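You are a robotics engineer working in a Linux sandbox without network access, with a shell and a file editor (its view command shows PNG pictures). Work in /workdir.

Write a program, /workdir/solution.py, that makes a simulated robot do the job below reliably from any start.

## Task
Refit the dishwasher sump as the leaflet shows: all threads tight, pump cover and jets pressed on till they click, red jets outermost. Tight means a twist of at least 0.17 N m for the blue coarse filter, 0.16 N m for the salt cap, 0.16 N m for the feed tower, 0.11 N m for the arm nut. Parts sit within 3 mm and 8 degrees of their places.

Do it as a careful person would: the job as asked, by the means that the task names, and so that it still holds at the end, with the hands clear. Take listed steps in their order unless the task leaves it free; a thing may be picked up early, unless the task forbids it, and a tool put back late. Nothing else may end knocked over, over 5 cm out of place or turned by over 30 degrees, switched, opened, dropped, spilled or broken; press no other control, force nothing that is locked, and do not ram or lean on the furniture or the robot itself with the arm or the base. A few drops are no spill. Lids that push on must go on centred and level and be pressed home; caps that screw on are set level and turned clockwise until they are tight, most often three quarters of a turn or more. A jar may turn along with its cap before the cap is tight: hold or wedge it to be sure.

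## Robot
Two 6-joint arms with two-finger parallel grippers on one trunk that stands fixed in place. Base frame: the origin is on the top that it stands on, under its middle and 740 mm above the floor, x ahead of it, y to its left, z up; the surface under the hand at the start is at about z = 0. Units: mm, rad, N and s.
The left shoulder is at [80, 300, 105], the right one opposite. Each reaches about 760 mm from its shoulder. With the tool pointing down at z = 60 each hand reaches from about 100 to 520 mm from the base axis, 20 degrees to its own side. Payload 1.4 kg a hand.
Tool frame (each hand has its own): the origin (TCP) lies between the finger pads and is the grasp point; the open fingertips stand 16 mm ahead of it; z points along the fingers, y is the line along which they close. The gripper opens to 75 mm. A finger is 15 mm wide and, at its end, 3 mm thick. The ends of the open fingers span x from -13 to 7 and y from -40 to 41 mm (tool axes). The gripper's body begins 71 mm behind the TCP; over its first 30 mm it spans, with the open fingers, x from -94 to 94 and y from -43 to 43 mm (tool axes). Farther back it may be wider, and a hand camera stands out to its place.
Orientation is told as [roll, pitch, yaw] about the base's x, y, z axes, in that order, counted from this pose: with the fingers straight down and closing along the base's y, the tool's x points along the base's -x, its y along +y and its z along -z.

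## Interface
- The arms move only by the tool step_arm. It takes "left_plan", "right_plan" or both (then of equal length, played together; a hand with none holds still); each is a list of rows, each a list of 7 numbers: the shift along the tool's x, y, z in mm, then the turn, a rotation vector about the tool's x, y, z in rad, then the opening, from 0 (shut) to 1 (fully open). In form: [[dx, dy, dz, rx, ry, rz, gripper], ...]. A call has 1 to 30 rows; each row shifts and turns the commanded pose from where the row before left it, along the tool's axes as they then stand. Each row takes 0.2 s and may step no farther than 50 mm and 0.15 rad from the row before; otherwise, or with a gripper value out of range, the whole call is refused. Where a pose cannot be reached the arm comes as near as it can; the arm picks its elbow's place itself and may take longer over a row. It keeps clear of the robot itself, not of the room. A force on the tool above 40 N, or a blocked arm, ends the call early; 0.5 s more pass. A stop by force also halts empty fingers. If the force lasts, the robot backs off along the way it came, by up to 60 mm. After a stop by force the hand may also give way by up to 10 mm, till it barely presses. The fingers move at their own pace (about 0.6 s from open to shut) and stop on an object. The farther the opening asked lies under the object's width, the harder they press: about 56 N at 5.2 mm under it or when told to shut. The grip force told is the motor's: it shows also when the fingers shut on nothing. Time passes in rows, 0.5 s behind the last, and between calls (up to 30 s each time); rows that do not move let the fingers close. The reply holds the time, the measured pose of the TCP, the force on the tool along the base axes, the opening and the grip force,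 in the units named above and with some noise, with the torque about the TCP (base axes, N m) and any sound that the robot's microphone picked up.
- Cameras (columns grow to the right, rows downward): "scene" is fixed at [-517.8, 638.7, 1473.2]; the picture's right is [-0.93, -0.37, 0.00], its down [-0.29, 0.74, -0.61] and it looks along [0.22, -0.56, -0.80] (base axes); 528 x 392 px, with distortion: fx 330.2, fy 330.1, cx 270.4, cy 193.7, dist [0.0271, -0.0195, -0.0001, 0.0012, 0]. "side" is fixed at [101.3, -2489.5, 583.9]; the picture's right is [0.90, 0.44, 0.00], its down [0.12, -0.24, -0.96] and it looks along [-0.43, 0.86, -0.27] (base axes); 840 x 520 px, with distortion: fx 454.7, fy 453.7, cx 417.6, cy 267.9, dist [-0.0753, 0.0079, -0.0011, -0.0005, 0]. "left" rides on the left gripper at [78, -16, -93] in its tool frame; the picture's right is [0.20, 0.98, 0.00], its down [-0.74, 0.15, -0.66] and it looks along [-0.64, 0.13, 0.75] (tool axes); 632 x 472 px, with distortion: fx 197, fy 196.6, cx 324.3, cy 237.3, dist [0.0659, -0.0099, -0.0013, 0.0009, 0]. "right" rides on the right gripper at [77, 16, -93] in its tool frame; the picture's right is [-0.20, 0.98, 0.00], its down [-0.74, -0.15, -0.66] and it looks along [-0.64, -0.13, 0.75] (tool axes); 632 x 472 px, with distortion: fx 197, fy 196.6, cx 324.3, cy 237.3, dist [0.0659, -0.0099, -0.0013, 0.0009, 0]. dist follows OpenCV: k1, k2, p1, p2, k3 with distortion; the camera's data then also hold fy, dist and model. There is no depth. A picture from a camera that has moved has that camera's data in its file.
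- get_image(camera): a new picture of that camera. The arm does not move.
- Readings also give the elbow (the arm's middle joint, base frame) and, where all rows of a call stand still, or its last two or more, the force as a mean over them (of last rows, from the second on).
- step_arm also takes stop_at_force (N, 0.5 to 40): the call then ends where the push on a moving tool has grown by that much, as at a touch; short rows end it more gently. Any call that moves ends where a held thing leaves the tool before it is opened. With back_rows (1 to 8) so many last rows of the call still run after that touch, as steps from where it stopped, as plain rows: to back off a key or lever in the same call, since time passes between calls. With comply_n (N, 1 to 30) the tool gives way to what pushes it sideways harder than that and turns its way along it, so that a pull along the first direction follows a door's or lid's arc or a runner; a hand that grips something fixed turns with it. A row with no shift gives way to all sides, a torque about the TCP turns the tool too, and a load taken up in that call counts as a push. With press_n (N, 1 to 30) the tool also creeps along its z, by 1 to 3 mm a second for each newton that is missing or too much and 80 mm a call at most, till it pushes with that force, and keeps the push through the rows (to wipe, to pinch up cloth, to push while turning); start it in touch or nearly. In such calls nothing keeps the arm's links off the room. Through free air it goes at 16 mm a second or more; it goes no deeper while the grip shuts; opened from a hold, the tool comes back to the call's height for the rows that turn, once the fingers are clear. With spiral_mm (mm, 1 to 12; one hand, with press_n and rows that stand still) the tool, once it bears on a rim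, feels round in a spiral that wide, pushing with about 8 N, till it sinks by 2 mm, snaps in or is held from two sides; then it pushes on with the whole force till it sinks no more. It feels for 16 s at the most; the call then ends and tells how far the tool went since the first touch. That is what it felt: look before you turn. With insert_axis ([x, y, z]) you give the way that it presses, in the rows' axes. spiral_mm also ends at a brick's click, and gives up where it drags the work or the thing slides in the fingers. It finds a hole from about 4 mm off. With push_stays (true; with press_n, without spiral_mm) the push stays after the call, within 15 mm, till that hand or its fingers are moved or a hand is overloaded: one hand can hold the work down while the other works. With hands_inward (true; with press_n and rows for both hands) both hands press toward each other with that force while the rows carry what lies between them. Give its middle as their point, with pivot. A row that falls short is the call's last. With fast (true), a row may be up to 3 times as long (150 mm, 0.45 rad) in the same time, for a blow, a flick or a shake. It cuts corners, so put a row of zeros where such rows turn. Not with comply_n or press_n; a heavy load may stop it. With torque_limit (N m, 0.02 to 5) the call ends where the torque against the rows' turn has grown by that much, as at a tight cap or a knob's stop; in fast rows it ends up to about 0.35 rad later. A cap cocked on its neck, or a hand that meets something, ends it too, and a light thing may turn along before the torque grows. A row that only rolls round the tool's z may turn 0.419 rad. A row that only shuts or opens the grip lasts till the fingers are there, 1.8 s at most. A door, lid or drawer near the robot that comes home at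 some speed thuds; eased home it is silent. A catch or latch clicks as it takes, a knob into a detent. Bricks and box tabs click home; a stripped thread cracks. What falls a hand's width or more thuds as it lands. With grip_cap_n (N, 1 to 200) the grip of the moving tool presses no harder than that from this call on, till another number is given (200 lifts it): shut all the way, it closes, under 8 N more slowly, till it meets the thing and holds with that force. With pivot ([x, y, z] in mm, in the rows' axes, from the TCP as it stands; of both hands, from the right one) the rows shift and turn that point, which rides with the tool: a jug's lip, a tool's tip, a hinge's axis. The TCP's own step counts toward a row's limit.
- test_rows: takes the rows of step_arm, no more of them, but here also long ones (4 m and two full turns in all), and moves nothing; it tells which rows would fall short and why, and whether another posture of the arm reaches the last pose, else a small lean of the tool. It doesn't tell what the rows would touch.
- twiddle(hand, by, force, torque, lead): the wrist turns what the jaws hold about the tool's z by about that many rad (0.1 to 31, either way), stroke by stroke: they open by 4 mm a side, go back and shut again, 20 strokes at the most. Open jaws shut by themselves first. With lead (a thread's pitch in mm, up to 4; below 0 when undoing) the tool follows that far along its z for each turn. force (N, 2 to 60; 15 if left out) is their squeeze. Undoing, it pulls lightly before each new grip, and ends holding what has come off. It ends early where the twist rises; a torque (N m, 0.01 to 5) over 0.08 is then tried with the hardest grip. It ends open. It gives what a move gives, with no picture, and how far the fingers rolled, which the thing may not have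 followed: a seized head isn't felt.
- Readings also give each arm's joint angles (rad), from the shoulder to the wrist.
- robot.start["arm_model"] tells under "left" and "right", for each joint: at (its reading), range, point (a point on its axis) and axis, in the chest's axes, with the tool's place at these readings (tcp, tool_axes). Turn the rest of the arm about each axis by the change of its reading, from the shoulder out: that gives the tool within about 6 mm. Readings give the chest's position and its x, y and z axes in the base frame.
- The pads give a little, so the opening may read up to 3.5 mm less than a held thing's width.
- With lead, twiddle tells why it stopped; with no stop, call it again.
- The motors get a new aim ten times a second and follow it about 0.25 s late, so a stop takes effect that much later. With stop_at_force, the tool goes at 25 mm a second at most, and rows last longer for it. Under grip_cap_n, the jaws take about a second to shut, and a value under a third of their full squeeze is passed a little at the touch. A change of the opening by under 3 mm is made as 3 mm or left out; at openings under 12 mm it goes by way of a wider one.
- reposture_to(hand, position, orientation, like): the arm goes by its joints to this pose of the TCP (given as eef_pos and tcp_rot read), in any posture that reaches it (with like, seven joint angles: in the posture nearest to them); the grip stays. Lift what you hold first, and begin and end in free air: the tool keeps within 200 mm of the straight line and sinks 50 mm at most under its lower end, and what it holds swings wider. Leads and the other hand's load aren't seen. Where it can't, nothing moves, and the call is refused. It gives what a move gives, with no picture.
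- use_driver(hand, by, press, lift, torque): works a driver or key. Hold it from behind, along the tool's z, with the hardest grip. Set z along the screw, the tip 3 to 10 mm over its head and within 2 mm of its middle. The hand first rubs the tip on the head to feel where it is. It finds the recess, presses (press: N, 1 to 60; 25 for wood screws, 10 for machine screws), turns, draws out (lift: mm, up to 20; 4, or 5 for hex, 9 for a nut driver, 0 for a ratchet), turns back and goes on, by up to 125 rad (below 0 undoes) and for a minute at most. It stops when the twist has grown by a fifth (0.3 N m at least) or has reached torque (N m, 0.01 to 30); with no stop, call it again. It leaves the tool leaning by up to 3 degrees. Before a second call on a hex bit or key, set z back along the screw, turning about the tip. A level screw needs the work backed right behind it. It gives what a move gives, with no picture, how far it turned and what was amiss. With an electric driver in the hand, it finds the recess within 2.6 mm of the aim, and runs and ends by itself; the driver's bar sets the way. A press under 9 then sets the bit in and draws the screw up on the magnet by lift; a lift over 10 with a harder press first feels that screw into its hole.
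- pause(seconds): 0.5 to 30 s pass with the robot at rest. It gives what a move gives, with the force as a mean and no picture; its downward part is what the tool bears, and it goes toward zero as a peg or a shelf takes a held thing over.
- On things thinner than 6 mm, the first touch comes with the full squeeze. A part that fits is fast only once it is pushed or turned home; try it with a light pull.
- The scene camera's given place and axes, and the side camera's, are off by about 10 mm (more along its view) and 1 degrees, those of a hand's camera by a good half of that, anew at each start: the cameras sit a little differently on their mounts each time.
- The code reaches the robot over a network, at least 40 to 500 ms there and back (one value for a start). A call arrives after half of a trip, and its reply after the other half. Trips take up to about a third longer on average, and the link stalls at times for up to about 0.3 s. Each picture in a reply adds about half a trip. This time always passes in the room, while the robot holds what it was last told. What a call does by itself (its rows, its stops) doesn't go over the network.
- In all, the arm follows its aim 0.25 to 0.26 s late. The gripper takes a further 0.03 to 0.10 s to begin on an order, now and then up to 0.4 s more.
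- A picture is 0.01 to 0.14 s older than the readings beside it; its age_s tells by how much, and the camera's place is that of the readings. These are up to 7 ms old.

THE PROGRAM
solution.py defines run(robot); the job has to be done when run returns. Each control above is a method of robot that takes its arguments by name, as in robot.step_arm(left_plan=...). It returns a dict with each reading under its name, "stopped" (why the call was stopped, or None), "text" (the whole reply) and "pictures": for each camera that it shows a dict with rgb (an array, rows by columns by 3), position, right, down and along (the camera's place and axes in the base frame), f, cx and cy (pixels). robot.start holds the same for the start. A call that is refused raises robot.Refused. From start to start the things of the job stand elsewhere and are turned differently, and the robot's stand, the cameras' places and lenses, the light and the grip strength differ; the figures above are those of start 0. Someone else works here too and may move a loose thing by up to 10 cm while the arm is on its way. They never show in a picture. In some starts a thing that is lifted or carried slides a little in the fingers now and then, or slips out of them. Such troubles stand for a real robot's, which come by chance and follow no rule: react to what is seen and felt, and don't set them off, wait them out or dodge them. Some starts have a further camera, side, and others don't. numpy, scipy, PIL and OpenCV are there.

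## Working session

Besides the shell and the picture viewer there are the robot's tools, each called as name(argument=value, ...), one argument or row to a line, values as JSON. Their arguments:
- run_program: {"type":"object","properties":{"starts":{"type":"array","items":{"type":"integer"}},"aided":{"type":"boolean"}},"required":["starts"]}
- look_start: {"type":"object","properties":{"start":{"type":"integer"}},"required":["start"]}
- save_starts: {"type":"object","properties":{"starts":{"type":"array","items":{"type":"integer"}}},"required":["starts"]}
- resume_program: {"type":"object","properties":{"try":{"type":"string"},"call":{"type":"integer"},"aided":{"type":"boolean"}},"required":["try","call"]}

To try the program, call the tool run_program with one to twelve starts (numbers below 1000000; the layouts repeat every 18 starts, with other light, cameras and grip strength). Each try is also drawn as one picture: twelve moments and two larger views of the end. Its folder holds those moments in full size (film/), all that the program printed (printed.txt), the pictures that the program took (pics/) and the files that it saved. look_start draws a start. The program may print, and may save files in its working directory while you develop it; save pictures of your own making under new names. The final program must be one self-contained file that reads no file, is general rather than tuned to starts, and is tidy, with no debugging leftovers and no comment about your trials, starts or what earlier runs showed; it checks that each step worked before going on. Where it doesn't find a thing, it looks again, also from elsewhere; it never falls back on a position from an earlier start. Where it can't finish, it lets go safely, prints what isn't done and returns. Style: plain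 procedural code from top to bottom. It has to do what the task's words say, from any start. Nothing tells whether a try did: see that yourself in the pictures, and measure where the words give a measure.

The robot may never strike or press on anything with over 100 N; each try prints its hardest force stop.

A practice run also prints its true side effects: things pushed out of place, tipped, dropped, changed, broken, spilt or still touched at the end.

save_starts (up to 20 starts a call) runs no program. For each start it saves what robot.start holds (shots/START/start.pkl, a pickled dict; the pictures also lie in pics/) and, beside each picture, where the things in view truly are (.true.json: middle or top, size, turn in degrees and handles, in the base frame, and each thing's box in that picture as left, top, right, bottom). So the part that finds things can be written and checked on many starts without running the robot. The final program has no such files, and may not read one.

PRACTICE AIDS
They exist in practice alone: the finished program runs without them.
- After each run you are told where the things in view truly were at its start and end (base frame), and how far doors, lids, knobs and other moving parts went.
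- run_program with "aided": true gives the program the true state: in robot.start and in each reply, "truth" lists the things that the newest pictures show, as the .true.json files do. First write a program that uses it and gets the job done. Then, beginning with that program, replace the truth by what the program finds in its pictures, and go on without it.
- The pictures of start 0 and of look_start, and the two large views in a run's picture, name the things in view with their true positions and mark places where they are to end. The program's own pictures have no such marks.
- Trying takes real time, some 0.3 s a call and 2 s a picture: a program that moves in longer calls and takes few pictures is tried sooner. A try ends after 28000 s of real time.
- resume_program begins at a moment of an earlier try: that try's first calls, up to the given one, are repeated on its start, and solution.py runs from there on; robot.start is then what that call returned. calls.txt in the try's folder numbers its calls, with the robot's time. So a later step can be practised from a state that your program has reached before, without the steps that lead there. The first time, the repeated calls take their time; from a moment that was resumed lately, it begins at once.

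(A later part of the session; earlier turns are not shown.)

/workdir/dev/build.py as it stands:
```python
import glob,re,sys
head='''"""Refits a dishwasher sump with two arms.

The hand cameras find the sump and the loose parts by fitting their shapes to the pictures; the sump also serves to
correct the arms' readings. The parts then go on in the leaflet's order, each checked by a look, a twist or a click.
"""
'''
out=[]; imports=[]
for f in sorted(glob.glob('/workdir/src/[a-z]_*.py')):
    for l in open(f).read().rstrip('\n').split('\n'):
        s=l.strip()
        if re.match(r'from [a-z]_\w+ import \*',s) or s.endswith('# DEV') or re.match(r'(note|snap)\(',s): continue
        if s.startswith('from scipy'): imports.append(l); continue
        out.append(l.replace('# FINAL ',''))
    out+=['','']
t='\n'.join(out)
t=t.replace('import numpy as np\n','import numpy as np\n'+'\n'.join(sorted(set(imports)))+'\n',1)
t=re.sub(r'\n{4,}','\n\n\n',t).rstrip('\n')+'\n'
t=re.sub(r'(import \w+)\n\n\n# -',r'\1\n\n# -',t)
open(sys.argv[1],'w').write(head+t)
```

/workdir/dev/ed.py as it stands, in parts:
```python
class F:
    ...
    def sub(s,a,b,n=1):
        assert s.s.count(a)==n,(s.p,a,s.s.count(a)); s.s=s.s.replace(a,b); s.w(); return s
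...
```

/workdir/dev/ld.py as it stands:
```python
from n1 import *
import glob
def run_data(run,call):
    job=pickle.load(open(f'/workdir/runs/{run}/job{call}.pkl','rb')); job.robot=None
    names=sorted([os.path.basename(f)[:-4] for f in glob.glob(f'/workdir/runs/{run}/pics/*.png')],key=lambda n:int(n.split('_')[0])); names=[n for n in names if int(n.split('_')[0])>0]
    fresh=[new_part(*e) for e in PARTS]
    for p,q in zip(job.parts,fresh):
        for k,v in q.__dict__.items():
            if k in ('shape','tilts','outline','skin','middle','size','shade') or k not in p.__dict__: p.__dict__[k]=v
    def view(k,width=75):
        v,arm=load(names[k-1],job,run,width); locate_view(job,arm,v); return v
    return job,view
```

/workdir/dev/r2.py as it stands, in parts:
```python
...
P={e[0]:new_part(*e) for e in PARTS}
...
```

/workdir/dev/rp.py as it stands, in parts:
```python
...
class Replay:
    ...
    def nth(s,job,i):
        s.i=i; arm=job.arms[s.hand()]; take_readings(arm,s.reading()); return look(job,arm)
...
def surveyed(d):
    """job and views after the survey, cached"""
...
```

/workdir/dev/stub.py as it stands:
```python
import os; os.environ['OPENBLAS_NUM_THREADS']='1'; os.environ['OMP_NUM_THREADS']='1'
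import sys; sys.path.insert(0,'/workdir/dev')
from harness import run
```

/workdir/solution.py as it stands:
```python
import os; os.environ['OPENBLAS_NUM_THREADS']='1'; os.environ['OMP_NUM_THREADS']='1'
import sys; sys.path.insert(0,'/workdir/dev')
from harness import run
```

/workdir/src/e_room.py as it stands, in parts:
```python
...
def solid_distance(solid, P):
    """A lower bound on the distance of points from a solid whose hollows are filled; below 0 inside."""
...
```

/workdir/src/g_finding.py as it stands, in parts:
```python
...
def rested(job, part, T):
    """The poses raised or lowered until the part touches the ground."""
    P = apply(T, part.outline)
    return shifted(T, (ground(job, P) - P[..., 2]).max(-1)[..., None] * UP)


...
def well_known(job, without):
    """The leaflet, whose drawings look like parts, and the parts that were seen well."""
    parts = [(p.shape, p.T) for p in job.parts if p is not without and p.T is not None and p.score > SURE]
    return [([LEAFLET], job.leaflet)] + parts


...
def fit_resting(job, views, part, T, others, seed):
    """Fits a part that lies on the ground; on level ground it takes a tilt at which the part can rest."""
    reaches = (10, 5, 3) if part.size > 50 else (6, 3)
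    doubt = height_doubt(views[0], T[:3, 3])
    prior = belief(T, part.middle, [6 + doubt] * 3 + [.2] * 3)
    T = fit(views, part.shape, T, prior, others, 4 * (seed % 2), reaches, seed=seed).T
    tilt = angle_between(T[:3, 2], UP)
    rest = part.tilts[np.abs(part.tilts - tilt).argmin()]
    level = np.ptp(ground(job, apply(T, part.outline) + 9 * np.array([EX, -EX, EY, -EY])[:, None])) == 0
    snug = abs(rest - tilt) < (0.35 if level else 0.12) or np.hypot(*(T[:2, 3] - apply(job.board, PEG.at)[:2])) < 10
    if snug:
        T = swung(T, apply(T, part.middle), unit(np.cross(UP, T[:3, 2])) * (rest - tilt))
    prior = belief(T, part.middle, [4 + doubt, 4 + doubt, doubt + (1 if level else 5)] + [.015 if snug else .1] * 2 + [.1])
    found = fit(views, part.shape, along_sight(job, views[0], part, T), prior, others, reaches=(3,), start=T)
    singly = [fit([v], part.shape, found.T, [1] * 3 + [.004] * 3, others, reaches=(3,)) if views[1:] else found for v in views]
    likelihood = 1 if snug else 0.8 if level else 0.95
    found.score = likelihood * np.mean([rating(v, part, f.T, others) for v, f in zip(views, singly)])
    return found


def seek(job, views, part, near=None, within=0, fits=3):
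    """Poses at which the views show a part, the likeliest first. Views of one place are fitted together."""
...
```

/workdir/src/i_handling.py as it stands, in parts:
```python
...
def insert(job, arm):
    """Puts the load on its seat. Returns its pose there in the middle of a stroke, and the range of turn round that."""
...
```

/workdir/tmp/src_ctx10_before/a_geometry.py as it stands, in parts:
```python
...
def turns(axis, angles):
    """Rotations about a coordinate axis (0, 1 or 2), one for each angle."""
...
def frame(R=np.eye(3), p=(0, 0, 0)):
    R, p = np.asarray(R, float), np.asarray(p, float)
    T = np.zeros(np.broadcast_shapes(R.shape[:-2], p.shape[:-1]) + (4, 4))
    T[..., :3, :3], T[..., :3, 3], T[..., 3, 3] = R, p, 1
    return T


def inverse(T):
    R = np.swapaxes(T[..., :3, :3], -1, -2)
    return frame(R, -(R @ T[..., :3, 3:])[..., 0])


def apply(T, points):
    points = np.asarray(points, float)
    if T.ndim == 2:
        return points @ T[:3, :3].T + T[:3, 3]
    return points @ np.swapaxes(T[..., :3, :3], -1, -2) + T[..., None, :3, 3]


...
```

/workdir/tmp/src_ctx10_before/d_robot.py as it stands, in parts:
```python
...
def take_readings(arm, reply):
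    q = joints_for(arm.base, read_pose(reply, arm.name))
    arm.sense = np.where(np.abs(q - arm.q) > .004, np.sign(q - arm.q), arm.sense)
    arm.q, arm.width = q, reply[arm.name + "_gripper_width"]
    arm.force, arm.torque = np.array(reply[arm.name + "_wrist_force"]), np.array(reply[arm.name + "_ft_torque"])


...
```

```bash
cd /workdir; grep -v "    sump\|lower" runs/025_start1010/log.txt | head -60 | cut -c1-230; cat tmp/r6.log | tail -n +14
```

```text
KEEP 441
PART flat sieve call 441 t 740.40 wall 0.03 cpu 1.13 MB 84
KEEP 441
PART salt strainer call 441 t 740.40 wall 0.03 cpu 1.13 MB 84
KEEP 441
PART impeller call 441 t 740.40 wall 0.03 cpu 1.13 MB 84
KEEP 441
PART fine filter call 441 t 740.40 wall 0.03 cpu 1.13 MB 84
KEEP 441
PART pump cover call 441 t 740.40 wall 0.04 cpu 1.13 MB 84
KEEP 441
PART salt cap call 441 t 740.40 wall 0.04 cpu 1.13 MB 84
KEEP 441
PART coarse filter call 441 t 740.40 wall 0.04 cpu 1.14 MB 84
KEEP 441
PART feed tower call 441 t 740.40 wall 0.04 cpu 1.14 MB 84
KEEP 441
PART bearing ring call 441 t 740.40 wall 0.04 cpu 1.14 MB 84
KEEP 441
PART spray arm call 441 t 740.40 wall 0.04 cpu 1.14 MB 84
  inspect [309.4 166.2 24.2] left ((0.17 [285.6 168.9 43.6] 24.71) (0.16 [294.2 167.9 37.3] 16.65) (0.16 [289.1 169.3 40.9] 22.97) (0.14 [293.1 187.6 36.2] 19.82))
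      #1 p2 inspect 0.17: mine-true [10.5 1.9 9.6] true [270.0, 160.0, 34.0] tilt 90 yaw -87.0 [-1.0, 68.0]
      #2 p2 inspect 0.17: mine-true [10.5 1.9 9.6] true [270.0, 160.0, 34.0] tilt 90 yaw -87.0 [-1.0, 68.0]
  inspect [280.1 167.0 33.9] right ((0.70 [275.9 167.7 32.7] 89.84) (0.70 [275.9 167.7 32.7] 89.72) (0.69 [275.9 167.7 32.7] 89.58) (0.59 [282.0 168.0 32.1] 90.53))
      #3 p16 inspect 0.70: mine-true [0.1 0.6 -1.3] true [270.0, 160.0, 34.0] tilt 90 yaw -87.0 [-1.0, 68.0]
      #4 p16 inspect 0.70: mine-true [0.1 0.6 -1.3] true [270.0, 160.0, 34.0] tilt 90 yaw -87.0 [-1.0, 68.0]
  plan left 1003.75 lean 30.00 46.20 joints (-1.19 1.71 3.08 -3.24 -0.70 1.55) False
  plan left 1003.75 lean 30.00 46.20 joints (-1.19 1.71 3.08 -3.24 -0.70 1.55) False
  tipping 0 0.83 16 [244.5 177.2 30.4] [0.1 -1.0 0.0 -0.9 -0.1 -0.3 0.3 0.0 -0.9]
  again [-1.5 -1.3 0.2] 0.67 210 0.64
      #5 p17 again 0.67: mine-true [-1.1 -0.6 -0.3] true [270.0, 160.0, 34.0] tilt 90 yaw -87.0 [-1.0, 68.0]
  again [-1.2 -1.0 -0.8] 0.54 224 0.54
      #6 p18 again 0.54: mine-true [-2.2 -1.5 -0.4] true [270.0, 160.0, 34.0] tilt 90 yaw -87.0 [-1.0, 68.0]
  grip left miss [-0.1 0.3 1.7] width 17.60 18.40 F [-1.2 -0.5 0.1]
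  load [-0.6 0.7 0.3 -2.4 -2.2 -0.6] 0.51 179 y -8.54
      #7 p19 load 0.51: mine-true [-1.3 -1.9 -0.6] true [271.0, 168.0, 75.0] tilt 85 yaw -86.0 [40.0, 111.0]
  put down 0 [244.5 177.2 30.4] 57.30 0.54
  load [-0.4 -0.5 -1.8 0.5 2.3 0.3] 0.53 182 y -8.99
      #8 p20 load 0.53: mine-true [-1.0 0.2 0.9] true [242.0, 163.0, 57.0] tilt 61 yaw 92.0 [27.0, 87.0]
  inspect [254.4 175.3 37.0] right ((0.75 [231.7 175.6 22.3] 0.02) (0.75 [231.7 175.6 22.3] 0.07) (0.75 [231.7 175.6 22.3] 0.05) (0.75 [231.7 175.6 22.3] 0.02))
      #9 p22 inspect 0.75: mine-true [0.2 -0.6 -1.7] true [226.0, 169.0, 24.0] tilt 0 yaw 88.0 [11.0, 36.0]
      #10 p22 inspect 0.75: mine-true [0.2 -0.6 -1.7] true [226.0, 169.0, 24.0] tilt 0 yaw 88.0 [11.0, 36.0]
  plan left 4.14 lean 30.00 46.20 joints (-0.43 -0.31 2.47 0.79 0.52 1.16) False
  again [-0.8 -1.7 0.0] 0.61 280 0.66
      #11 p23 again 0.61: mine-true [-0.6 -2.2 -1.5] true [226.0, 169.0, 24.0] tilt 0 yaw 88.0 [11.0, 36.0]
  again [0.5 0.9 1.8] 0.67 348 0.67
      #12 p24 again 0.67: mine-true [-0.1 -1.3 1.3] true [226.0, 169.0, 23.0] tilt 0 yaw 88.0 [11.0, 36.0]
  grip left miss [-1.0 0.6 -0.6] width 45.00 46.20 F [-0.5 -0.4 0.5]
  load [1.2 -0.4 1.4 0.1 0.1 -0.5] 0.69 360 y -0.41
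      #13 p25 load 0.69: mine-true [-0.3 -0.4 -0.2] true [226.0, 181.0, 64.0] tilt 1 yaw 88.0 [50.0, 78.0]
  load [0.1 -0.0 -0.1 0.0 -0.0 -0.1] 0.66 359 y -0.43
      #14 p26 load 0.66: mine-true [-0.3 0.4 -0.3] true [421.0, 158.0, 162.0] tilt 1 yaw 105.0 [149.0, 175.0]
  support [0.0 0.0 0.0 0.0 0.0 0.0] 0.00 0 2
      #15 p26 support 0.00: mine-true [0.1 0.0 -0.5] true [422.0, 160.0, 87.0] tilt 0 yaw -145.0 [35.0, 139.0]
  hover [0.0 -0.3 34.9] 0.17 rim 32.80 bearing 0.00
  support [-0.3 0.4 -0.5 -0.1 -0.1 -0.0] 0.71 22 2
      #16 p27 support 0.71: mine-true [-0.3 0.5 -0.9] true [422.0, 160.0, 87.0] tilt 0 yaw -145.0 [35.0, 139.0]
  on seat snug [0.0 -0.3 -0.7] 0.66 free [0.0 -0.4 -0.7] 0.90 0.66 256 miss 0.28
      #17 p27 seat 0.66: mine-true [-0.3 0.4 -1.4] true [422.0, 160.0, 119.0] tilt 0 yaw 105.0 [106.0, 131.0]
  straighten left -0.42 -15.14 [392.2 289.1 141.5]
019_start24 36s min 0.25 ['feed tower->- 0.25 (true among places: [])']
019_start27 32s min 0.36 []
019_start28 33s min 0.46 []
019_start30 32s min 0.54 []
019_start33 34s min 0.41 ['green jet->- 0.67 (true among places: [1])']
019_start36 34s min 0.29 ['feed tower->- 0.29 (true among places: [])']
019_start41 34s min 0.32 []
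019_start44 36s min 0.57 ['green jet->- 0.69 (true among places: [1])']
019_start47 34s min 0.34 ['feed tower->- 0.34 (true among places: [])']
019_start49 35s min 0.33 []
019_start53 35s min 0.52 []
020_start55 36s min 0.56 []
020_start56 36s min 0.48 ['impeller->- 0.48 (true among places: [1])']
020_start57 36s min 0.49 []
020_start58 38s min 0.51 []
020_start59 34s min 0.48 []
020_start60 36s min 0.38 []
020_start61 36s min 0.38 []
020_start62 33s min 0.47 ['green jet->- 0.47 (true among places: [0])']
020_start66 36s min 0.57 []
020_start68 34s min 0.48 []
020_start69 35s min 0.43 ['green jet->- 0.60 (true among places: [0])']
020_start70 36s min 0.38 []
021_start54 36s min 0.49 []
021_start63 35s min 0.36 []
021_start65 36s min 0.53 []
021_start64 37s min 0.48 []
021_start67 35s min 0.38 []
021_start71 35s min 0.42 []
021_start76 36s min 0.48 []
021_start73 40s min 0.55 []
021_start77 37s min 0.46 []
021_start79 34s min 0.37 []
021_start84 36s min 0.50 []
021_start87 35s min 0.44 ['green jet->- 0.67 (true among places: [1])']
```

```bash
cd /workdir; for s in 24 36 47; do echo == $s; grep -A30 "PART feed tower" runs/019_start$s/log.txt | grep -v "    sump" | head -9 | cut -c1-210; done; sed -n 674,700p runs/024_start1005/log.txt | cut -c1-200; sed -n 712,722p runs/024_start1005/calls.txt
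```

```text
== 24
PART feed tower call 301 t 517.60 wall 1597.29 cpu 85.99 MB 317
  inspect [322.9 279.1 27.2] left ((0.67 [323.0 278.8 27.4] 91.30) (0.66 [323.0 278.8 27.5] 91.29) (0.66 [323.0 278.8 27.4] 91.31) (0.66 [323.0 278.8 27.4] 91.31))
      #55 p68 inspect 0.67: mine-true [-0.2 1.2 -0.6] true [327.0, 281.0, 28.0] tilt 91 yaw -105.0 [2.0, 54.0]
      #56 p68 inspect 0.67: mine-true [-0.2 1.2 -0.6] true [327.0, 281.0, 28.0] tilt 91 yaw -105.0 [2.0, 54.0]
  plan left 5.55 lean -60.00 34.20 joints (-0.01 -0.40 2.55 0.37 0.14 0.22) True
  again [0.2 0.7 0.6] 0.56 142 0.92
      #57 p69 again 0.56: mine-true [0.0 2.0 0.3] true [327.0, 281.0, 28.0] tilt 91 yaw -105.0 [2.0, 54.0]
  again [-0.6 -0.4 -0.7] 0.54 134 0.47
      #58 p70 again 0.54: mine-true [-0.7 1.4 0.4] true [327.0, 281.0, 28.0] tilt 91 yaw -105.0 [2.0, 54.0]
== 36
PART feed tower call 293 t 492.50 wall 1588.02 cpu 83.61 MB 297
  inspect [585.8 173.1 17.6] left ((0.21 [547.4 182.3 21.2] 91.31) (0.19 [544.5 180.6 26.0] 96.54) (0.19 [545.4 185.6 25.4] 97.19) (0.17 [574.6 182.5 25.2] 91.86))
      #55 p68 inspect 0.21: mine-true [217.5 -132.2 -6.8] true [320.0, 306.0, 28.0] tilt 91 yaw 71.0 [6.0, 51.0]
      #56 p68 inspect 0.21: mine-true [217.5 -132.2 -6.8] true [320.0, 306.0, 28.0] tilt 91 yaw 71.0 [6.0, 51.0]
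  inspect [551.9 168.6 18.5] left ((0.23 [579.2 178.7 20.3] 90.68) (0.23 [579.4 178.3 19.9] 90.67) (0.23 [579.3 178.3 19.9] 90.60) (0.22 [579.5 178.4 19.9] 90.65))
      #57 p70 inspect 0.23: mine-true [249.4 -136.1 -7.7] true [320.0, 306.0, 28.0] tilt 91 yaw 71.0 [6.0, 51.0]
      #58 p70 inspect 0.23: mine-true [249.4 -136.1 -7.7] true [320.0, 306.0, 28.0] tilt 91 yaw 71.0 [6.0, 51.0]
  inspect [249.4 112.3 28.4] left ((0.23 [251.4 117.0 27.7] 91.26) (0.23 [251.9 115.6 26.8] 91.16) (0.23 [251.5 116.8 27.5] 91.40) (0.22 [251.9 115.3 26.9] 90.91))
      #59 p72 inspect 0.23: mine-true [-78.8 -196.9 -0.3] true [320.0, 306.0, 28.0] tilt 91 yaw 71.0 [6.0, 51.0]
== 47
PART feed tower call 293 t 519.30 wall 1677.43 cpu 85.51 MB 300
  inspect [420.0 422.5 26.8] left ((0.59 [420.8 423.0 28.4] 91.50) (0.59 [420.8 423.0 28.3] 91.54) (0.59 [420.9 423.0 28.2] 91.58) (0.59 [420.7 422.9 28.4] 91.45))
      #57 p70 inspect 0.59: mine-true [0.0 2.9 0.4] true [418.0, 418.0, 28.0] tilt 91 yaw 77.0 [8.0, 49.0]
      #58 p70 inspect 0.59: mine-true [0.0 2.9 0.4] true [418.0, 418.0, 28.0] tilt 91 yaw 77.0 [8.0, 49.0]
  plan left 4.81 lean 45.00 34.20 joints (0.76 0.29 2.27 0.31 0.78 -1.97) False
  again [-2.1 1.6 1.9] 0.62 201 0.87
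      #59 p71 again 0.62: mine-true [-2.3 4.1 2.3] true [418.0, 418.0, 28.0] tilt 91 yaw 77.0 [8.0, 49.0]
  again [0.4 -1.1 -0.7] 0.61 238 0.96
      #60 p72 again 0.61: mine-true [-1.8 3.2 1.7] true [418.0, 418.0, 28.0] tilt 91 yaw 77.0 [8.0, 49.0]
PART red jet call 704 t 1377.90 wall 3570.72 cpu 118.80 MB 316
    sump 0 27 0.63 [0.0 0.9 -0.0]
    sump 0 95 0.53 [2.9 -1.1 0.3]
  inspect [520.9 -132.0 10.3] right ((0.57 [523.6 -128.8 9.0] 90.13))
      #140 p136 inspect 0.57: mine-true [-2.3 -1.7 1.0] true [515.0, -117.0, 8.0] tilt 90 yaw 92.0 [-3.0, 19.0]
      #141 p136 inspect 0.57: mine-true [-2.3 -1.7 1.0] true [515.0, -117.0, 8.0] tilt 90 yaw 92.0 [-3.0, 19.0]
  plan right 8.16 lean 110.00 15.80 joints (0.37 0.84 1.05 1.01 0.10 0.34) True
    sump 0 24 0.47 [2.9 -1.1 0.3]
  again [1.2 2.5 -0.7] 0.66 43 0.66
      #142 p137 again 0.66: mine-true [-1.1 0.9 0.1] true [515.0, -117.0, 8.0] tilt 90 yaw 92.0 [-3.0, 19.0]
    sump 0 17 0.37 [2.9 -1.1 0.3]
  again [0.4 -0.6 -0.3] 0.59 45 0.48
      #143 p138 again 0.59: mine-true [-0.7 0.3 -0.3] true [515.0, -117.0, 8.0] tilt 90 yaw 92.0 [-3.0, 19.0]
  far [0.9 0.7 3.0] q [37.4 86.7 98.7 105.4 9.7 34.0] want [37.5 86.9 99.5 104.2 9.5 33.8] aim [37.2 87.8 98.2 105.4 9.2 33.8] F [-4.4 -1.6 0.3]
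  grip right miss [0.9 0.7 3.0] width 14.40 15.80 F [-2.5 -0.3 -0.9]
  ! 716 t 1406.2 stopped in row 3 (right hand): the held thing left the tool; the commanded pose is now the measured one
SETBACK red jet it slipped out of the fingers
    sump 0 87 0.67 [0.8 0.5 0.4]
    sump 0 69 0.68 [0.8 0.5 0.4]
  support [0.8 -0.7 0.5 0.5 -0.1 -0.2] 0.54 150 2
      #144 p140 support 0.54: mine-true [0.9 -1.8 -0.2] true [422.0, 111.0, 119.0] tilt 0 yaw -92.0 [106.0, 131.0]
    sump 0 74 0.69 [0.8 0.5 0.4]
    sump 0 27 0.66 [0.8 0.5 0.4]
  inspect [519.3 -128.2 18.7] right ((0.31 [554.4 -133.4 7.6] 89.94))
      #145 p142 inspect 0.31: mine-true [-0.8 -2.3 -0.4] true [546.0, -123.0, 8.0] tilt 90 yaw -130.0 [-2.0, 17.0]
      #146 p142 inspect 0.31: mine-true [-0.8 -2.3 -0.4] true [546.0, -123.0, 8.0] tilt 90 yaw -130.0 [-2.0, 17.0]
    sump 0 56 0.55 [0.8 0.5 0.4]
712 1401.7 s step_arm
713 1402.0 s get_image
714 1403.2 s step_arm
715 1404.7 s step_arm
716 1406.2 s step_arm
717 1407.6 s step_arm
718 1409.0 s step_arm
719 1412.4 s step_arm
720 1412.7 s get_image
721 1415.7 s step_arm
722 1416.0 s get_image
```

```bash
cd /workdir; sed -n 700,768p runs/024_start1005/log.txt | grep -v "    sump\|#" | cut -c1-200 | head -30; ls dev | tr '\n' ' '; grep -l "start65" dev/*.py
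```

```text
  inspect [549.0 -134.5 9.1] right ((0.30 [552.9 -133.6 10.7] 89.91) (0.29 [553.5 -133.6 10.0] 89.86) (0.29 [553.1 -133.6 10.3] 89.86) (0.29 [553.3 -133.6 10.2] 89.83))
  inspect [549.8 -133.2 9.3] right ((0.35 [555.2 -133.3 7.0] 90.02))
  inspect [550.7 -134.1 9.2] right ((0.31 [555.2 -133.5 8.0] 89.83))
TRACE Traceback (most recent call last):
  File "/workdir/src/j_job.py", line 66, in run
    fit_all(job)
    ~~~~~~~^^^^^
  File "/workdir/src/j_job.py", line 44, in fit_all
    install(job, part)
    ~~~~~~~^^^^^^^^^^^
  File "/workdir/src/j_job.py", line 18, in install
    (fasten if part.seated else bring)(job, part)
    ~~~~~~~~~~~~~~~~~~~~~~~~~~~~~~~~~~^^^^^^^^^^^
  File "/workdir/src/i_handling.py", line 474, in bring
    inspect(job, part)
    ~~~~~~~^^^^^^^^^^^
  File "/workdir/src/i_handling.py", line 67, in inspect
    raise Unfinished("the " + part.name + " was not found")
d_robot.Unfinished: the red jet was not found

PART end call 816 t 1590.30 wall 3884.68 cpu 155.69 MB 316
NOTES.md __pycache__ ba.py build.py c1.py c2.py c3.py c4.py c5.py c6.py calib.py cam.py cams0.pkl cams1.pkl cams2.pkl cams3.pkl dbg.py dry.py ed.py eng.py exp1.py f1.py f2.py f3.py fing0.pkl fing1.pkl fing2.pkl g1.py g10.py g11.py g2.py g3.py g4.py g5.py g5.sh g6.py g7.py g8.py g9.py harness.py jets.py k1.py k2.py k3.py k4.py kin.py l1.py last.py layouts.pkl ld.py lib0.py lint.py m1.py m2.py m3.py m4.py mount0.pkl n1.py n2.py n3.py n4.py n5.py o1.py o2.py o3.py p0.py p1.py p2.py p3.py p4.py pr2.py pr3.py pr4.py pr5.py probe1.py q1.py q2.py q3.py q4.py q5.py r1.py r2.py r3.py r4.py r5.py r6.py rp.py sb.py shapes.py sheet.py sn.py st.py stub.py t1.py t10.py t2.py t3.py t4.py t5.py t6.py t7.py t8.py t9.py tw.py v1.py v2.py 
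```

```bash
cd /workdir; cat dev/q4.py dev/q5.py; grep -n "inspect\|SETBACK\|PART" runs/022_start65/log.txt | head -30 | cut -c1-200
```

```text
from ld import *
job,view=run_data('019_start33',713); job.rng=np.random.default_rng(0)
p=[p for p in job.parts if p.name=='red jet' and not p.seated][0]; p.nipple=125
ims=[]
for ks in ((137,138),(141,142),(145,146),(150,151)):
    vs=[view(k) for k in ks]; pt=apply(p.T,p.middle)
    fs=seek(job,vs,p,pt,50,12)
    others=mounted(job,p)+[([BOARD],job.board)]
    Rs=resting_turns(p); t=time.time()
    gs=[fit_resting(job,vs,p,T,others,0) for T in frame(Rs,apply(fs[0].T,p.middle)-Rs@p.middle)]
    gs.sort(key=lambda g:-g.score)
    print('%.2f'%fs[0].score,[('%.2f'%g.score,fmt(apply(g.T,p.middle)),fmt(g.T[:3,2])) for g in gs[:3]],time.time()-t)
from ld import *
ims=[]
for run,ks in (('019_start33',(2,8)),('019_start49',(2,8)),('019_start41',(2,8)),('019_start44',(2,8)),('015_start22',(2,8)),('015_start34',(1,2))):
    job,view=run_data(run,24)
    for k in ks:
        v=view(k); im=v.rgb.copy()
        for y,c in ((275,(255,0,255)),(215,(0,255,255))):
          for s in (1,-1):
            for a,b in (((135,s*y,0),(300,s*y,265)),((135,s*y,0),(135,0,0)),((135,s*y,0),(400,s*y,0))):
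                for u in project(v,apply(job.board,np.linspace(a,b,40))): cv2.circle(im,tuple(map(int,u)),1,c,-1)
        ims.append(im[40:400,60:570])
sheet(ims,4)
2:PART flat sieve call 24 t 31.00 wall 137.49 cpu 43.21 MB 310
5:  inspect [433.2 244.2 21.5] left ((0.77 [435.2 244.8 20.3] 0.23) (0.77 [435.2 244.8 20.3] 0.27) (0.77 [435.2 244.9 20.3] 0.22) (0.77 [435.2 244.8 20.3] 0.23))
6:      #1 p14 inspect 0.77: mine-true [-0.2 2.6 1.3] true [433.0, 245.0, 19.0] tilt 0 yaw -90.0 [11.0, 27.0]
7:      #2 p14 inspect 0.77: mine-true [-0.2 2.6 1.3] true [433.0, 245.0, 19.0] tilt 0 yaw -90.0 [11.0, 27.0]
30:PART salt strainer call 45 t 90.30 wall 216.73 cpu 47.13 MB 310
33:  inspect [345.2 -208.9 23.3] right ((0.89 [345.8 -208.7 24.0] 0.37) (0.89 [345.9 -208.7 24.0] 0.26) (0.89 [345.8 -208.7 24.0] 0.39) (0.89 [345.8 -208.7 24.0] 0.29))
34:      #8 p21 inspect 0.89: mine-true [-0.4 -1.1 0.0] true [343.0, -205.0, 24.0] tilt 0 yaw -90.0 [11.0, 36.0]
35:      #9 p21 inspect 0.89: mine-true [-0.4 -1.1 0.0] true [343.0, -205.0, 24.0] tilt 0 yaw -90.0 [11.0, 36.0]
58:PART impeller call 69 t 125.80 wall 284.57 cpu 50.99 MB 310
61:  inspect [250.6 -178.4 23.8] right ((0.40 [262.1 -136.9 23.7] 0.10))
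62:      #15 p28 inspect 0.40: mine-true [-13.5 -56.6 -1.3] true [273.0, -78.0, 25.0] tilt 0 yaw 11.0 [11.0, 38.0]
63:      #16 p28 inspect 0.40: mine-true [-13.5 -56.6 -1.3] true [273.0, -78.0, 25.0] tilt 0 yaw 11.0 [11.0, 38.0]
66:  inspect [262.0 -136.9 23.8] right ()
67:      #17 p30 inspect 0.00: mine-true [-13.7 -56.6 12.0] true [273.0, -78.0, 25.0] tilt 0 yaw 11.0 [11.0, 38.0]
68:      #18 p30 inspect 0.00: mine-true [-13.7 -56.6 12.0] true [273.0, -78.0, 25.0] tilt 0 yaw 11.0 [11.0, 38.0]
71:  inspect [275.6 -81.1 24.2] right ((0.73 [275.6 -80.9 24.0] 0.26) (0.73 [275.6 -80.9 24.0] 0.25) (0.73 [275.6 -80.9 24.0] 0.25) (0.73 [275.5 -80.9 24.0] 0.16))
72:      #19 p32 inspect 0.73: mine-true [-0.2 -0.6 -1.0] true [273.0, -78.0, 25.0] tilt 0 yaw 11.0 [11.0, 38.0]
73:      #20 p32 inspect 0.73: mine-true [-0.2 -0.6 -1.0] true [273.0, -78.0, 25.0] tilt 0 yaw 11.0 [11.0, 38.0]
97:PART fine filter call 102 t 175.90 wall 388.30 cpu 61.95 MB 310
100:  inspect [441.6 354.7 30.1] left ((0.54 [440.4 354.3 32.2] 0.19))
101:      #26 p39 inspect 0.54: mine-true [1.2 1.0 0.2] true [438.0, 355.0, 32.0] tilt 0 yaw -90.0 [11.0, 53.0]
102:      #27 p39 inspect 0.54: mine-true [1.2 1.0 0.2] true [438.0, 355.0, 32.0] tilt 0 yaw -90.0 [11.0, 53.0]
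125:PART pump cover call 127 t 217.10 wall 469.98 cpu 68.41 MB 310
128:  inspect [230.7 -349.8 29.2] right ((0.78 [232.4 -350.0 28.0] 0.32) (0.78 [232.4 -350.0 28.0] 0.29) (0.78 [232.4 -350.0 28.0] 0.30) (0.78 [232.4 -350.1 28.0] 0.30))
129:      #33 p46 inspect 0.78: mine-true [1.8 -3.6 0.0] true [229.0, -345.0, 28.0] tilt 0 yaw 114.0 [11.0, 44.0]
130:      #34 p46 inspect 0.78: mine-true [1.8 -3.6 0.0] true [229.0, -345.0, 28.0] tilt 0 yaw 114.0 [11.0, 44.0]
159:PART salt cap call 158 t 260.60 wall 555.00 cpu 71.98 MB 310
162:  inspect [361.8 -340.8 28.6] right ((0.64 [362.3 -339.8 28.1] 0.84) (0.64 [362.3 -339.8 28.1] 0.84) (0.64 [362.3 -339.8 28.1] 0.83) (0.64 [362.3 -339.8 28.1] 0.83))
163:      #40 p53 inspect 0.64: mine-true [-0.3 -1.7 1.1] true [360.0, -336.0, 27.0] tilt 0 yaw 11.0 [11.0, 42.0]
164:      #41 p53 inspect 0.64: mine-true [-0.3 -1.7 1.1] true [360.0, -336.0, 27.0] tilt 0 yaw 11.0 [11.0, 42.0]
```

```bash
cd /workdir/dev; cat > r7.py <<'E'
from r2 import *
from multiprocessing import Pool
def go(a):
    d,ks,names=a
    R,job,views=surveyed(d); out=[]
    for k in ks:
        vs=[R.nth(job,i) for i in k]
        if vs[0].arm is not vs[1].arm: continue
        pt=apply(vs[0].tool,(20,0,90)); lp=apply(inverse(job.leaflet),pt)
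        if lp[0]<-170 or abs(lp[1])>330: continue
        pt=apply(job.leaflet,(0,np.clip(lp[1],-230,230),12))
        for p in job.parts:
            if p.name in names:
                for f in seek(job,vs,p,pt,60,6)[:1]:
                    x=apply(inverse(job.leaflet),apply(f.T,p.middle))
                    if x[0]>-25 and f.score>0.3: out.append('%s %s %s %.2f %s'%(d,k,p.name,f.score,x.round()))
    return out
if __name__=='__main__':
    with Pool(2) as P:
        for o in P.map(go,[('021_start65',[(i,i+1) for i in range(18,70,2)],('salt strainer','arm nut','pump cover','impeller')),('024_start1005',[(140,141),(154,155),(168,169)],('red jet',)),('021_start73',[(i,i+1) for i in range(18,60,2)],('salt strainer','arm nut','green jet','salt cap'))],1): print('\n'.join(o))
E
time python r7.py
```

```text
021_start65 (22, 23) salt strainer 0.46 [-14. 192.  23.]
021_start65 (22, 23) impeller 0.40 [ -2. 194.  18.]
021_start65 (22, 23) pump cover 0.54 [ -6. 185.  24.]
021_start65 (26, 27) salt strainer 0.40 [ -7. 191.  19.]
021_start65 (26, 27) pump cover 0.52 [ -1. 184.  24.]
021_start65 (34, 35) pump cover 0.39 [ -2. 187.  26.]
021_start65 (68, 69) impeller 0.35 [ -2. 157.  18.]
024_start1005 (140, 141) red jet 0.63 [  24. -241.    9.]
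024_start1005 (140, 141) red jet 0.63 [  24. -241.    9.]
024_start1005 (154, 155) red jet 0.61 [  22. -241.   12.]
024_start1005 (154, 155) red jet 0.61 [  22. -241.   12.]
024_start1005 (168, 169) red jet 0.71 [  24. -240.    9.]
024_start1005 (168, 169) red jet 0.71 [  24. -240.    9.]

real	0m20.649s
user	0m35.146s
sys	0m0.456s
```

```bash
cd /workdir; python - <<'E'
import sys; sys.path.insert(0,'dev')
from ed import F
f=F('src/g_finding.py')
f.sub('''    """Fits a part that lies on the ground; on level ground it takes a tilt at which the part can rest."""
''','''    """Fits a part that lies on the ground; on level ground it takes a tilt at which the part can rest.

    The leaflet's drawings look like parts, so a fit that is close to it counts less.
    """
''')
f.sub('''    likelihood = 1 if snug else 0.8 if level else 0.95
''','''    apart = solid_distance(LEAFLET, apply(inverse(job.leaflet) @ found.T, part.skin))
    likelihood = (1 if snug else 0.8 if level else 0.95) * (1 - 0.6 * np.mean(apart < 0.65 * min(part.size, 30)))
''')
f.sub('''    """The leaflet, whose drawings look like parts, and the parts that were seen well."""''','''    """The leaflet and the parts that were seen well."""''')
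E
cd dev; time python r7.py
```

```text
021_start65 (22, 23) salt strainer 0.38 [-14. 192.  23.]
021_start65 (22, 23) pump cover 0.34 [ -6. 185.  24.]
021_start65 (26, 27) salt strainer 0.35 [-11. 192.  21.]
021_start65 (26, 27) pump cover 0.31 [ -1. 184.  24.]
024_start1005 (140, 141) red jet 0.63 [  24. -241.    9.]
024_start1005 (140, 141) red jet 0.63 [  24. -241.    9.]
024_start1005 (154, 155) red jet 0.61 [  22. -241.   12.]
024_start1005 (154, 155) red jet 0.61 [  22. -241.   12.]
024_start1005 (168, 169) red jet 0.71 [  24. -240.    9.]
024_start1005 (168, 169) red jet 0.71 [  24. -240.    9.]

real	0m20.524s
user	0m34.640s
sys	0m0.275s
```

```bash
cd /workdir; cat > tmp/resume.txt <<'E'
/workdir/runs/024_start1005/job704.pkl 718
for arm in job.arms.values(): take_readings(arm,start); arm.aim=arm.q; arm.aim_checks=0; arm.opening=start[arm.name+'_gripper_width']
job.leaflet=job.board@frame(p=(126.7,6.5,0))
p=[p for p in job.parts if p.name=='red jet' and not p.seated][0]; p.setbacks=1; p.score=0.; p.places=[]; p.T=rested(job,p,frame(turns(0,1.57),(519,-128,10)))
E
cp dev/stub.py solution.py
```

```text
(no output)
```

resume_program(
  try="024_start1005",
  call=718,
  aided=true,
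)

```text
start 1005: the program ran to its end; ended at 1545 s after 74 calls; force stops 0; side effects: none; picture: runs/026_start1005/film.png
truly, at the start (base frame, mm): pump impeller middle [176.0, 99.0, 14.0], turned -16.0 degrees; flat sieve middle [433.0, 345.0, 19.0], turned -90.0 degrees; fine filter middle [440.0, 488.0, 32.0], turned -130.0 degrees; salt strainer middle [350.0, -93.0, 24.0], turned 100.0 degrees; yellow bearing ring middle [253.0, 345.0, 26.0], turned -90.0 degrees; spray arm middle [246.0, 110.0, 24.0], turned -90.0 degrees; pump cover middle [168.0, -132.0, 17.0], turned -127.0 degrees; blue coarse filter middle [345.0, 581.0, 23.0], turned -12.0 degrees; salt cap middle [409.0, -175.0, 27.0], turned -165.0 degrees; feed tower middle [320.0, 457.0, 28.0], turned -91.0 degrees; arm nut middle [194.0, 382.0, 10.0], turned 144.0 degrees; red jet middle [404.0, -102.0, 20.0], turned -89.0 degrees; green jet middle [400.0, -254.0, 20.0], turned 177.0 degrees; red jet middle [515.0, -117.0, 8.0], turned 92.0 degrees; red tea towel middle [366.0, -481.0, 25.0], its own corners [[510.0, -497.0, 1.0], [363.0, -417.0, 3.0], [269.0, -560.0, 1.0], [381.0, -552.0, 1.0]], 21% lying open; outlet tee middle [346.0, -336.0, -231.0], turned -90.0 degrees
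truly, at the end (base frame, mm): pump impeller middle [348.0, 58.0, 49.0], turned 0.0 degrees; flat sieve middle [382.0, 192.0, 43.0], turned -118.0 degrees; fine filter middle [382.0, 192.0, 56.0], turned -172.0 degrees; salt strainer middle [436.0, 10.0, 48.0], turned 122.0 degrees; yellow bearing ring middle [422.0, 110.0, 102.0], turned -147.0 degrees; spray arm middle [422.0, 110.0, 119.0], turned -90.0 degrees; pump cover middle [348.0, 58.0, 52.0], turned -115.0 degrees; blue coarse filter middle [382.0, 192.0, 63.0], turned -149.0 degrees; salt cap middle [436.0, 10.0, 51.0], turned -85.0 degrees; feed tower middle [422.0, 110.0, 87.0], turned -154.0 degrees; arm nut middle [422.0, 110.0, 135.0], turned -176.0 degrees; red jet middle [422.0, -15.0, 131.0], turned -86.0 degrees; green jet middle [422.0, 42.0, 131.0], turned -139.0 degrees; green jet middle [422.0, 178.0, 131.0], turned -153.0 degrees; red jet middle [422.0, 235.0, 131.0], turned 29.0 degrees; red tea towel middle [366.0, -481.0, 25.0], its own corners [[510.0, -497.0, 1.0], [363.0, -417.0, 3.0], [269.0, -560.0, 1.0], [381.0, -552.0, 1.0]], 21% lying open
red jet: no hand can take it where it lies
The sump is refitted. Twists in N m: salt cap 0.44, coarse filter 0.91, feed tower 0.53, arm nut 0.45
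```

```bash
cd /workdir; grep -v "    sump\|lower\|KEEP\|PART" runs/026_start1005/log.txt | head -50 | cut -c1-230
```

```text
  inspect [519.0 -137.1 15.0] right ((0.69 [556.1 -132.5 6.7] 89.97) (0.68 [556.1 -132.5 6.7] 89.96) (0.68 [556.1 -132.4 6.6] 89.96) (0.68 [556.0 -132.5 6.7] 89.96))
      #1 p2 inspect 0.69: mine-true [-0.9 0.1 -1.3] true [546.0, -123.0, 8.0] tilt 90 yaw -130.0 [-2.0, 17.0]
      #2 p2 inspect 0.69: mine-true [-0.9 0.1 -1.3] true [546.0, -123.0, 8.0] tilt 90 yaw -130.0 [-2.0, 17.0]
  plan left 1002.60 lean 20.00 15.80 joints (-0.72 0.98 1.73 -0.79 -0.01 3.11) False
  plan left 1002.60 lean 20.00 15.80 joints (-0.72 0.98 1.73 -0.79 -0.01 3.11) False
  askew 0 1000.00 22.00 [-0.0 0.2 -1.0 0.0 -1.0 -0.2 -1.0 -0.0 0.0]
SETBACK red jet no hand can take it where it lies
  support [-0.5 -0.1 0.0 0.3 -0.4 -0.3] 0.64 157 2
      #3 p4 support 0.64: mine-true [-0.5 -1.2 -0.7] true [422.0, 111.0, 119.0] tilt 0 yaw -92.0 [106.0, 131.0]
  inspect [556.1 -132.6 6.9] right ((0.67 [554.4 -134.7 9.0] 90.13) (0.67 [554.4 -134.8 9.0] 90.15) (0.67 [554.4 -134.7 9.0] 90.17) (0.67 [554.4 -134.7 9.0] 90.20))
      #4 p6 inspect 0.67: mine-true [0.3 -3.3 1.0] true [546.0, -123.0, 8.0] tilt 90 yaw -130.0 [-2.0, 17.0]
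      #5 p6 inspect 0.67: mine-true [0.3 -3.3 1.0] true [546.0, -123.0, 8.0] tilt 90 yaw -130.0 [-2.0, 17.0]
  plan right 9.35 lean -80.00 15.80 joints (0.27 0.89 0.98 1.03 -0.01 1.02) True
  again [2.2 0.7 0.4] 0.49 63 0.84
      #6 p7 again 0.49: mine-true [2.5 -2.6 1.3] true [546.0, -123.0, 8.0] tilt 90 yaw -130.0 [-2.0, 17.0]
  again [-0.7 0.8 -0.1] 0.52 73 0.66
      #7 p8 again 0.52: mine-true [1.7 -1.9 1.2] true [546.0, -123.0, 8.0] tilt 90 yaw -130.0 [-2.0, 17.0]
  grip right miss [0.9 -1.1 0.9] width 14.90 15.80 F [0.6 0.6 -0.3]
  load [-0.2 0.1 -0.7 -0.0 -0.1 0.1] 0.66 54 y 0.10
      #8 p9 load 0.66: mine-true [2.0 -2.9 1.1] true [541.0, -123.0, 44.0] tilt 89 yaw -131.0 [34.0, 54.0]
  put down 0 [323.4 -216.0 18.9] 90.00 0.63
  load [0.2 0.1 -0.2 0.0 0.0 0.1] 0.65 55 y 0.16
      #9 p10 load 0.65: mine-true [2.4 -3.2 0.8] true [308.0, -196.0, 44.0] tilt 89 yaw -135.0 [36.0, 53.0]
  inspect [317.0 -209.2 18.9] right ((0.60 [315.6 -207.4 19.5] 89.81) (0.59 [315.6 -207.4 19.5] 89.82) (0.59 [315.6 -207.4 19.4] 89.91) (0.59 [315.6 -207.3 19.4] 89.88))
      #10 p12 inspect 0.60: mine-true [-0.2 -3.1 0.5] true [308.0, -197.0, 19.0] tilt 90 yaw -133.0 [9.0, 28.0]
      #11 p12 inspect 0.60: mine-true [-0.2 -3.1 0.5] true [308.0, -197.0, 19.0] tilt 90 yaw -133.0 [9.0, 28.0]
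  plan left 3.71 lean -45.00 15.80 joints (-1.19 0.64 1.48 0.27 -0.32 -0.36) False
  again [-1.2 1.0 0.2] 0.62 61 0.72
      #12 p13 again 0.62: mine-true [-1.4 -2.1 0.7] true [308.0, -197.0, 19.0] tilt 90 yaw -133.0 [9.0, 28.0]
  again [-0.2 1.0 -0.1] 0.62 65 0.52
      #13 p14 again 0.62: mine-true [-1.6 -1.1 0.5] true [308.0, -197.0, 19.0] tilt 90 yaw -133.0 [9.0, 28.0]
  grip left miss [-1.6 0.5 -2.0] width 14.40 15.80 F [0.1 -1.7 -0.3]
  load [-0.2 -0.3 0.4 -0.0 -0.0 -0.0] 0.65 49 y -0.33
      #14 p15 load 0.65: mine-true [-2.5 -1.5 1.9] true [298.0, -186.0, 56.0] tilt 90 yaw -133.0 [47.0, 66.0]
  load [-0.2 0.0 0.1 0.0 0.2 0.0] 0.73 49 y -0.29
      #15 p16 load 0.73: mine-true [-1.6 0.7 2.4] true [429.0, 235.0, 145.0] tilt 3 yaw 26.0 [136.0, 155.0]
  support [-1.0 -0.9 -0.6 -0.1 -0.0 1.0] 0.55 117 2
      #16 p16 support 0.55: mine-true [-0.9 -1.8 -1.3] true [422.0, 111.0, 119.0] tilt 0 yaw -92.0 [106.0, 131.0]
  hover [0.1 -0.3 12.0] 3.20 rim 8.60 bearing 2.50
    wiggle 1.20 [-1.0 1.7 -4.1] F [0.4 0.3 2.1]
  load [-0.1 0.0 0.1 -0.1 0.1 -0.0] 0.76 44 y -0.25
      #17 p17 load 0.76: mine-true [-1.8 0.5 1.0] true [425.0, 236.0, 125.0] tilt 3 yaw 27.0 [116.0, 135.0]
      #18 p17 tipped 0.55: mine-true [-1.5 -1.0 -2.7] true [422.0, 110.0, 119.0] tilt 3 yaw -91.0 [98.0, 141.0]
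  slip [1.9 1.9 5.8] sight [-9.4 -22.8 -96.9] doubt 3.32 depth -2.85 score 0.55 tilt 4.02
  support [-0.8 -0.6 -0.9 -0.1 0.1 -0.8] 0.56 133 2
      #19 p18 support 0.56: mine-true [-0.7 -1.5 -1.6] true [422.0, 111.0, 119.0] tilt 0 yaw -92.0 [106.0, 131.0]
  hover [0.4 -0.4 13.3] 3.35 rim 8.60 bearing 2.50
    wiggle 1.20 [-0.9 2.3 -2.5] F [2.7 0.7 4.5]
  load [-0.7 0.0 0.9 0.1 -0.0 0.1] 0.72 44 y -0.57
      #20 p19 load 0.72: mine-true [-1.1 1.4 2.5] true [424.0, 236.0, 124.0] tilt 3 yaw 27.0 [115.0, 134.0]
```

```bash
cd /workdir; python dev/build.py tmp/solution_new.py; python dev/lint.py tmp/solution_new.py; wc -l tmp/solution_new.py; rm -rf tmp/src_ctx10a; cp -r src tmp/src_ctx10a; cp dev/stub.py solution.py
```

```text
unused top: ['run']
unused fields: set()
long lines: [] lines 2121
2121 tmp/solution_new.py
```

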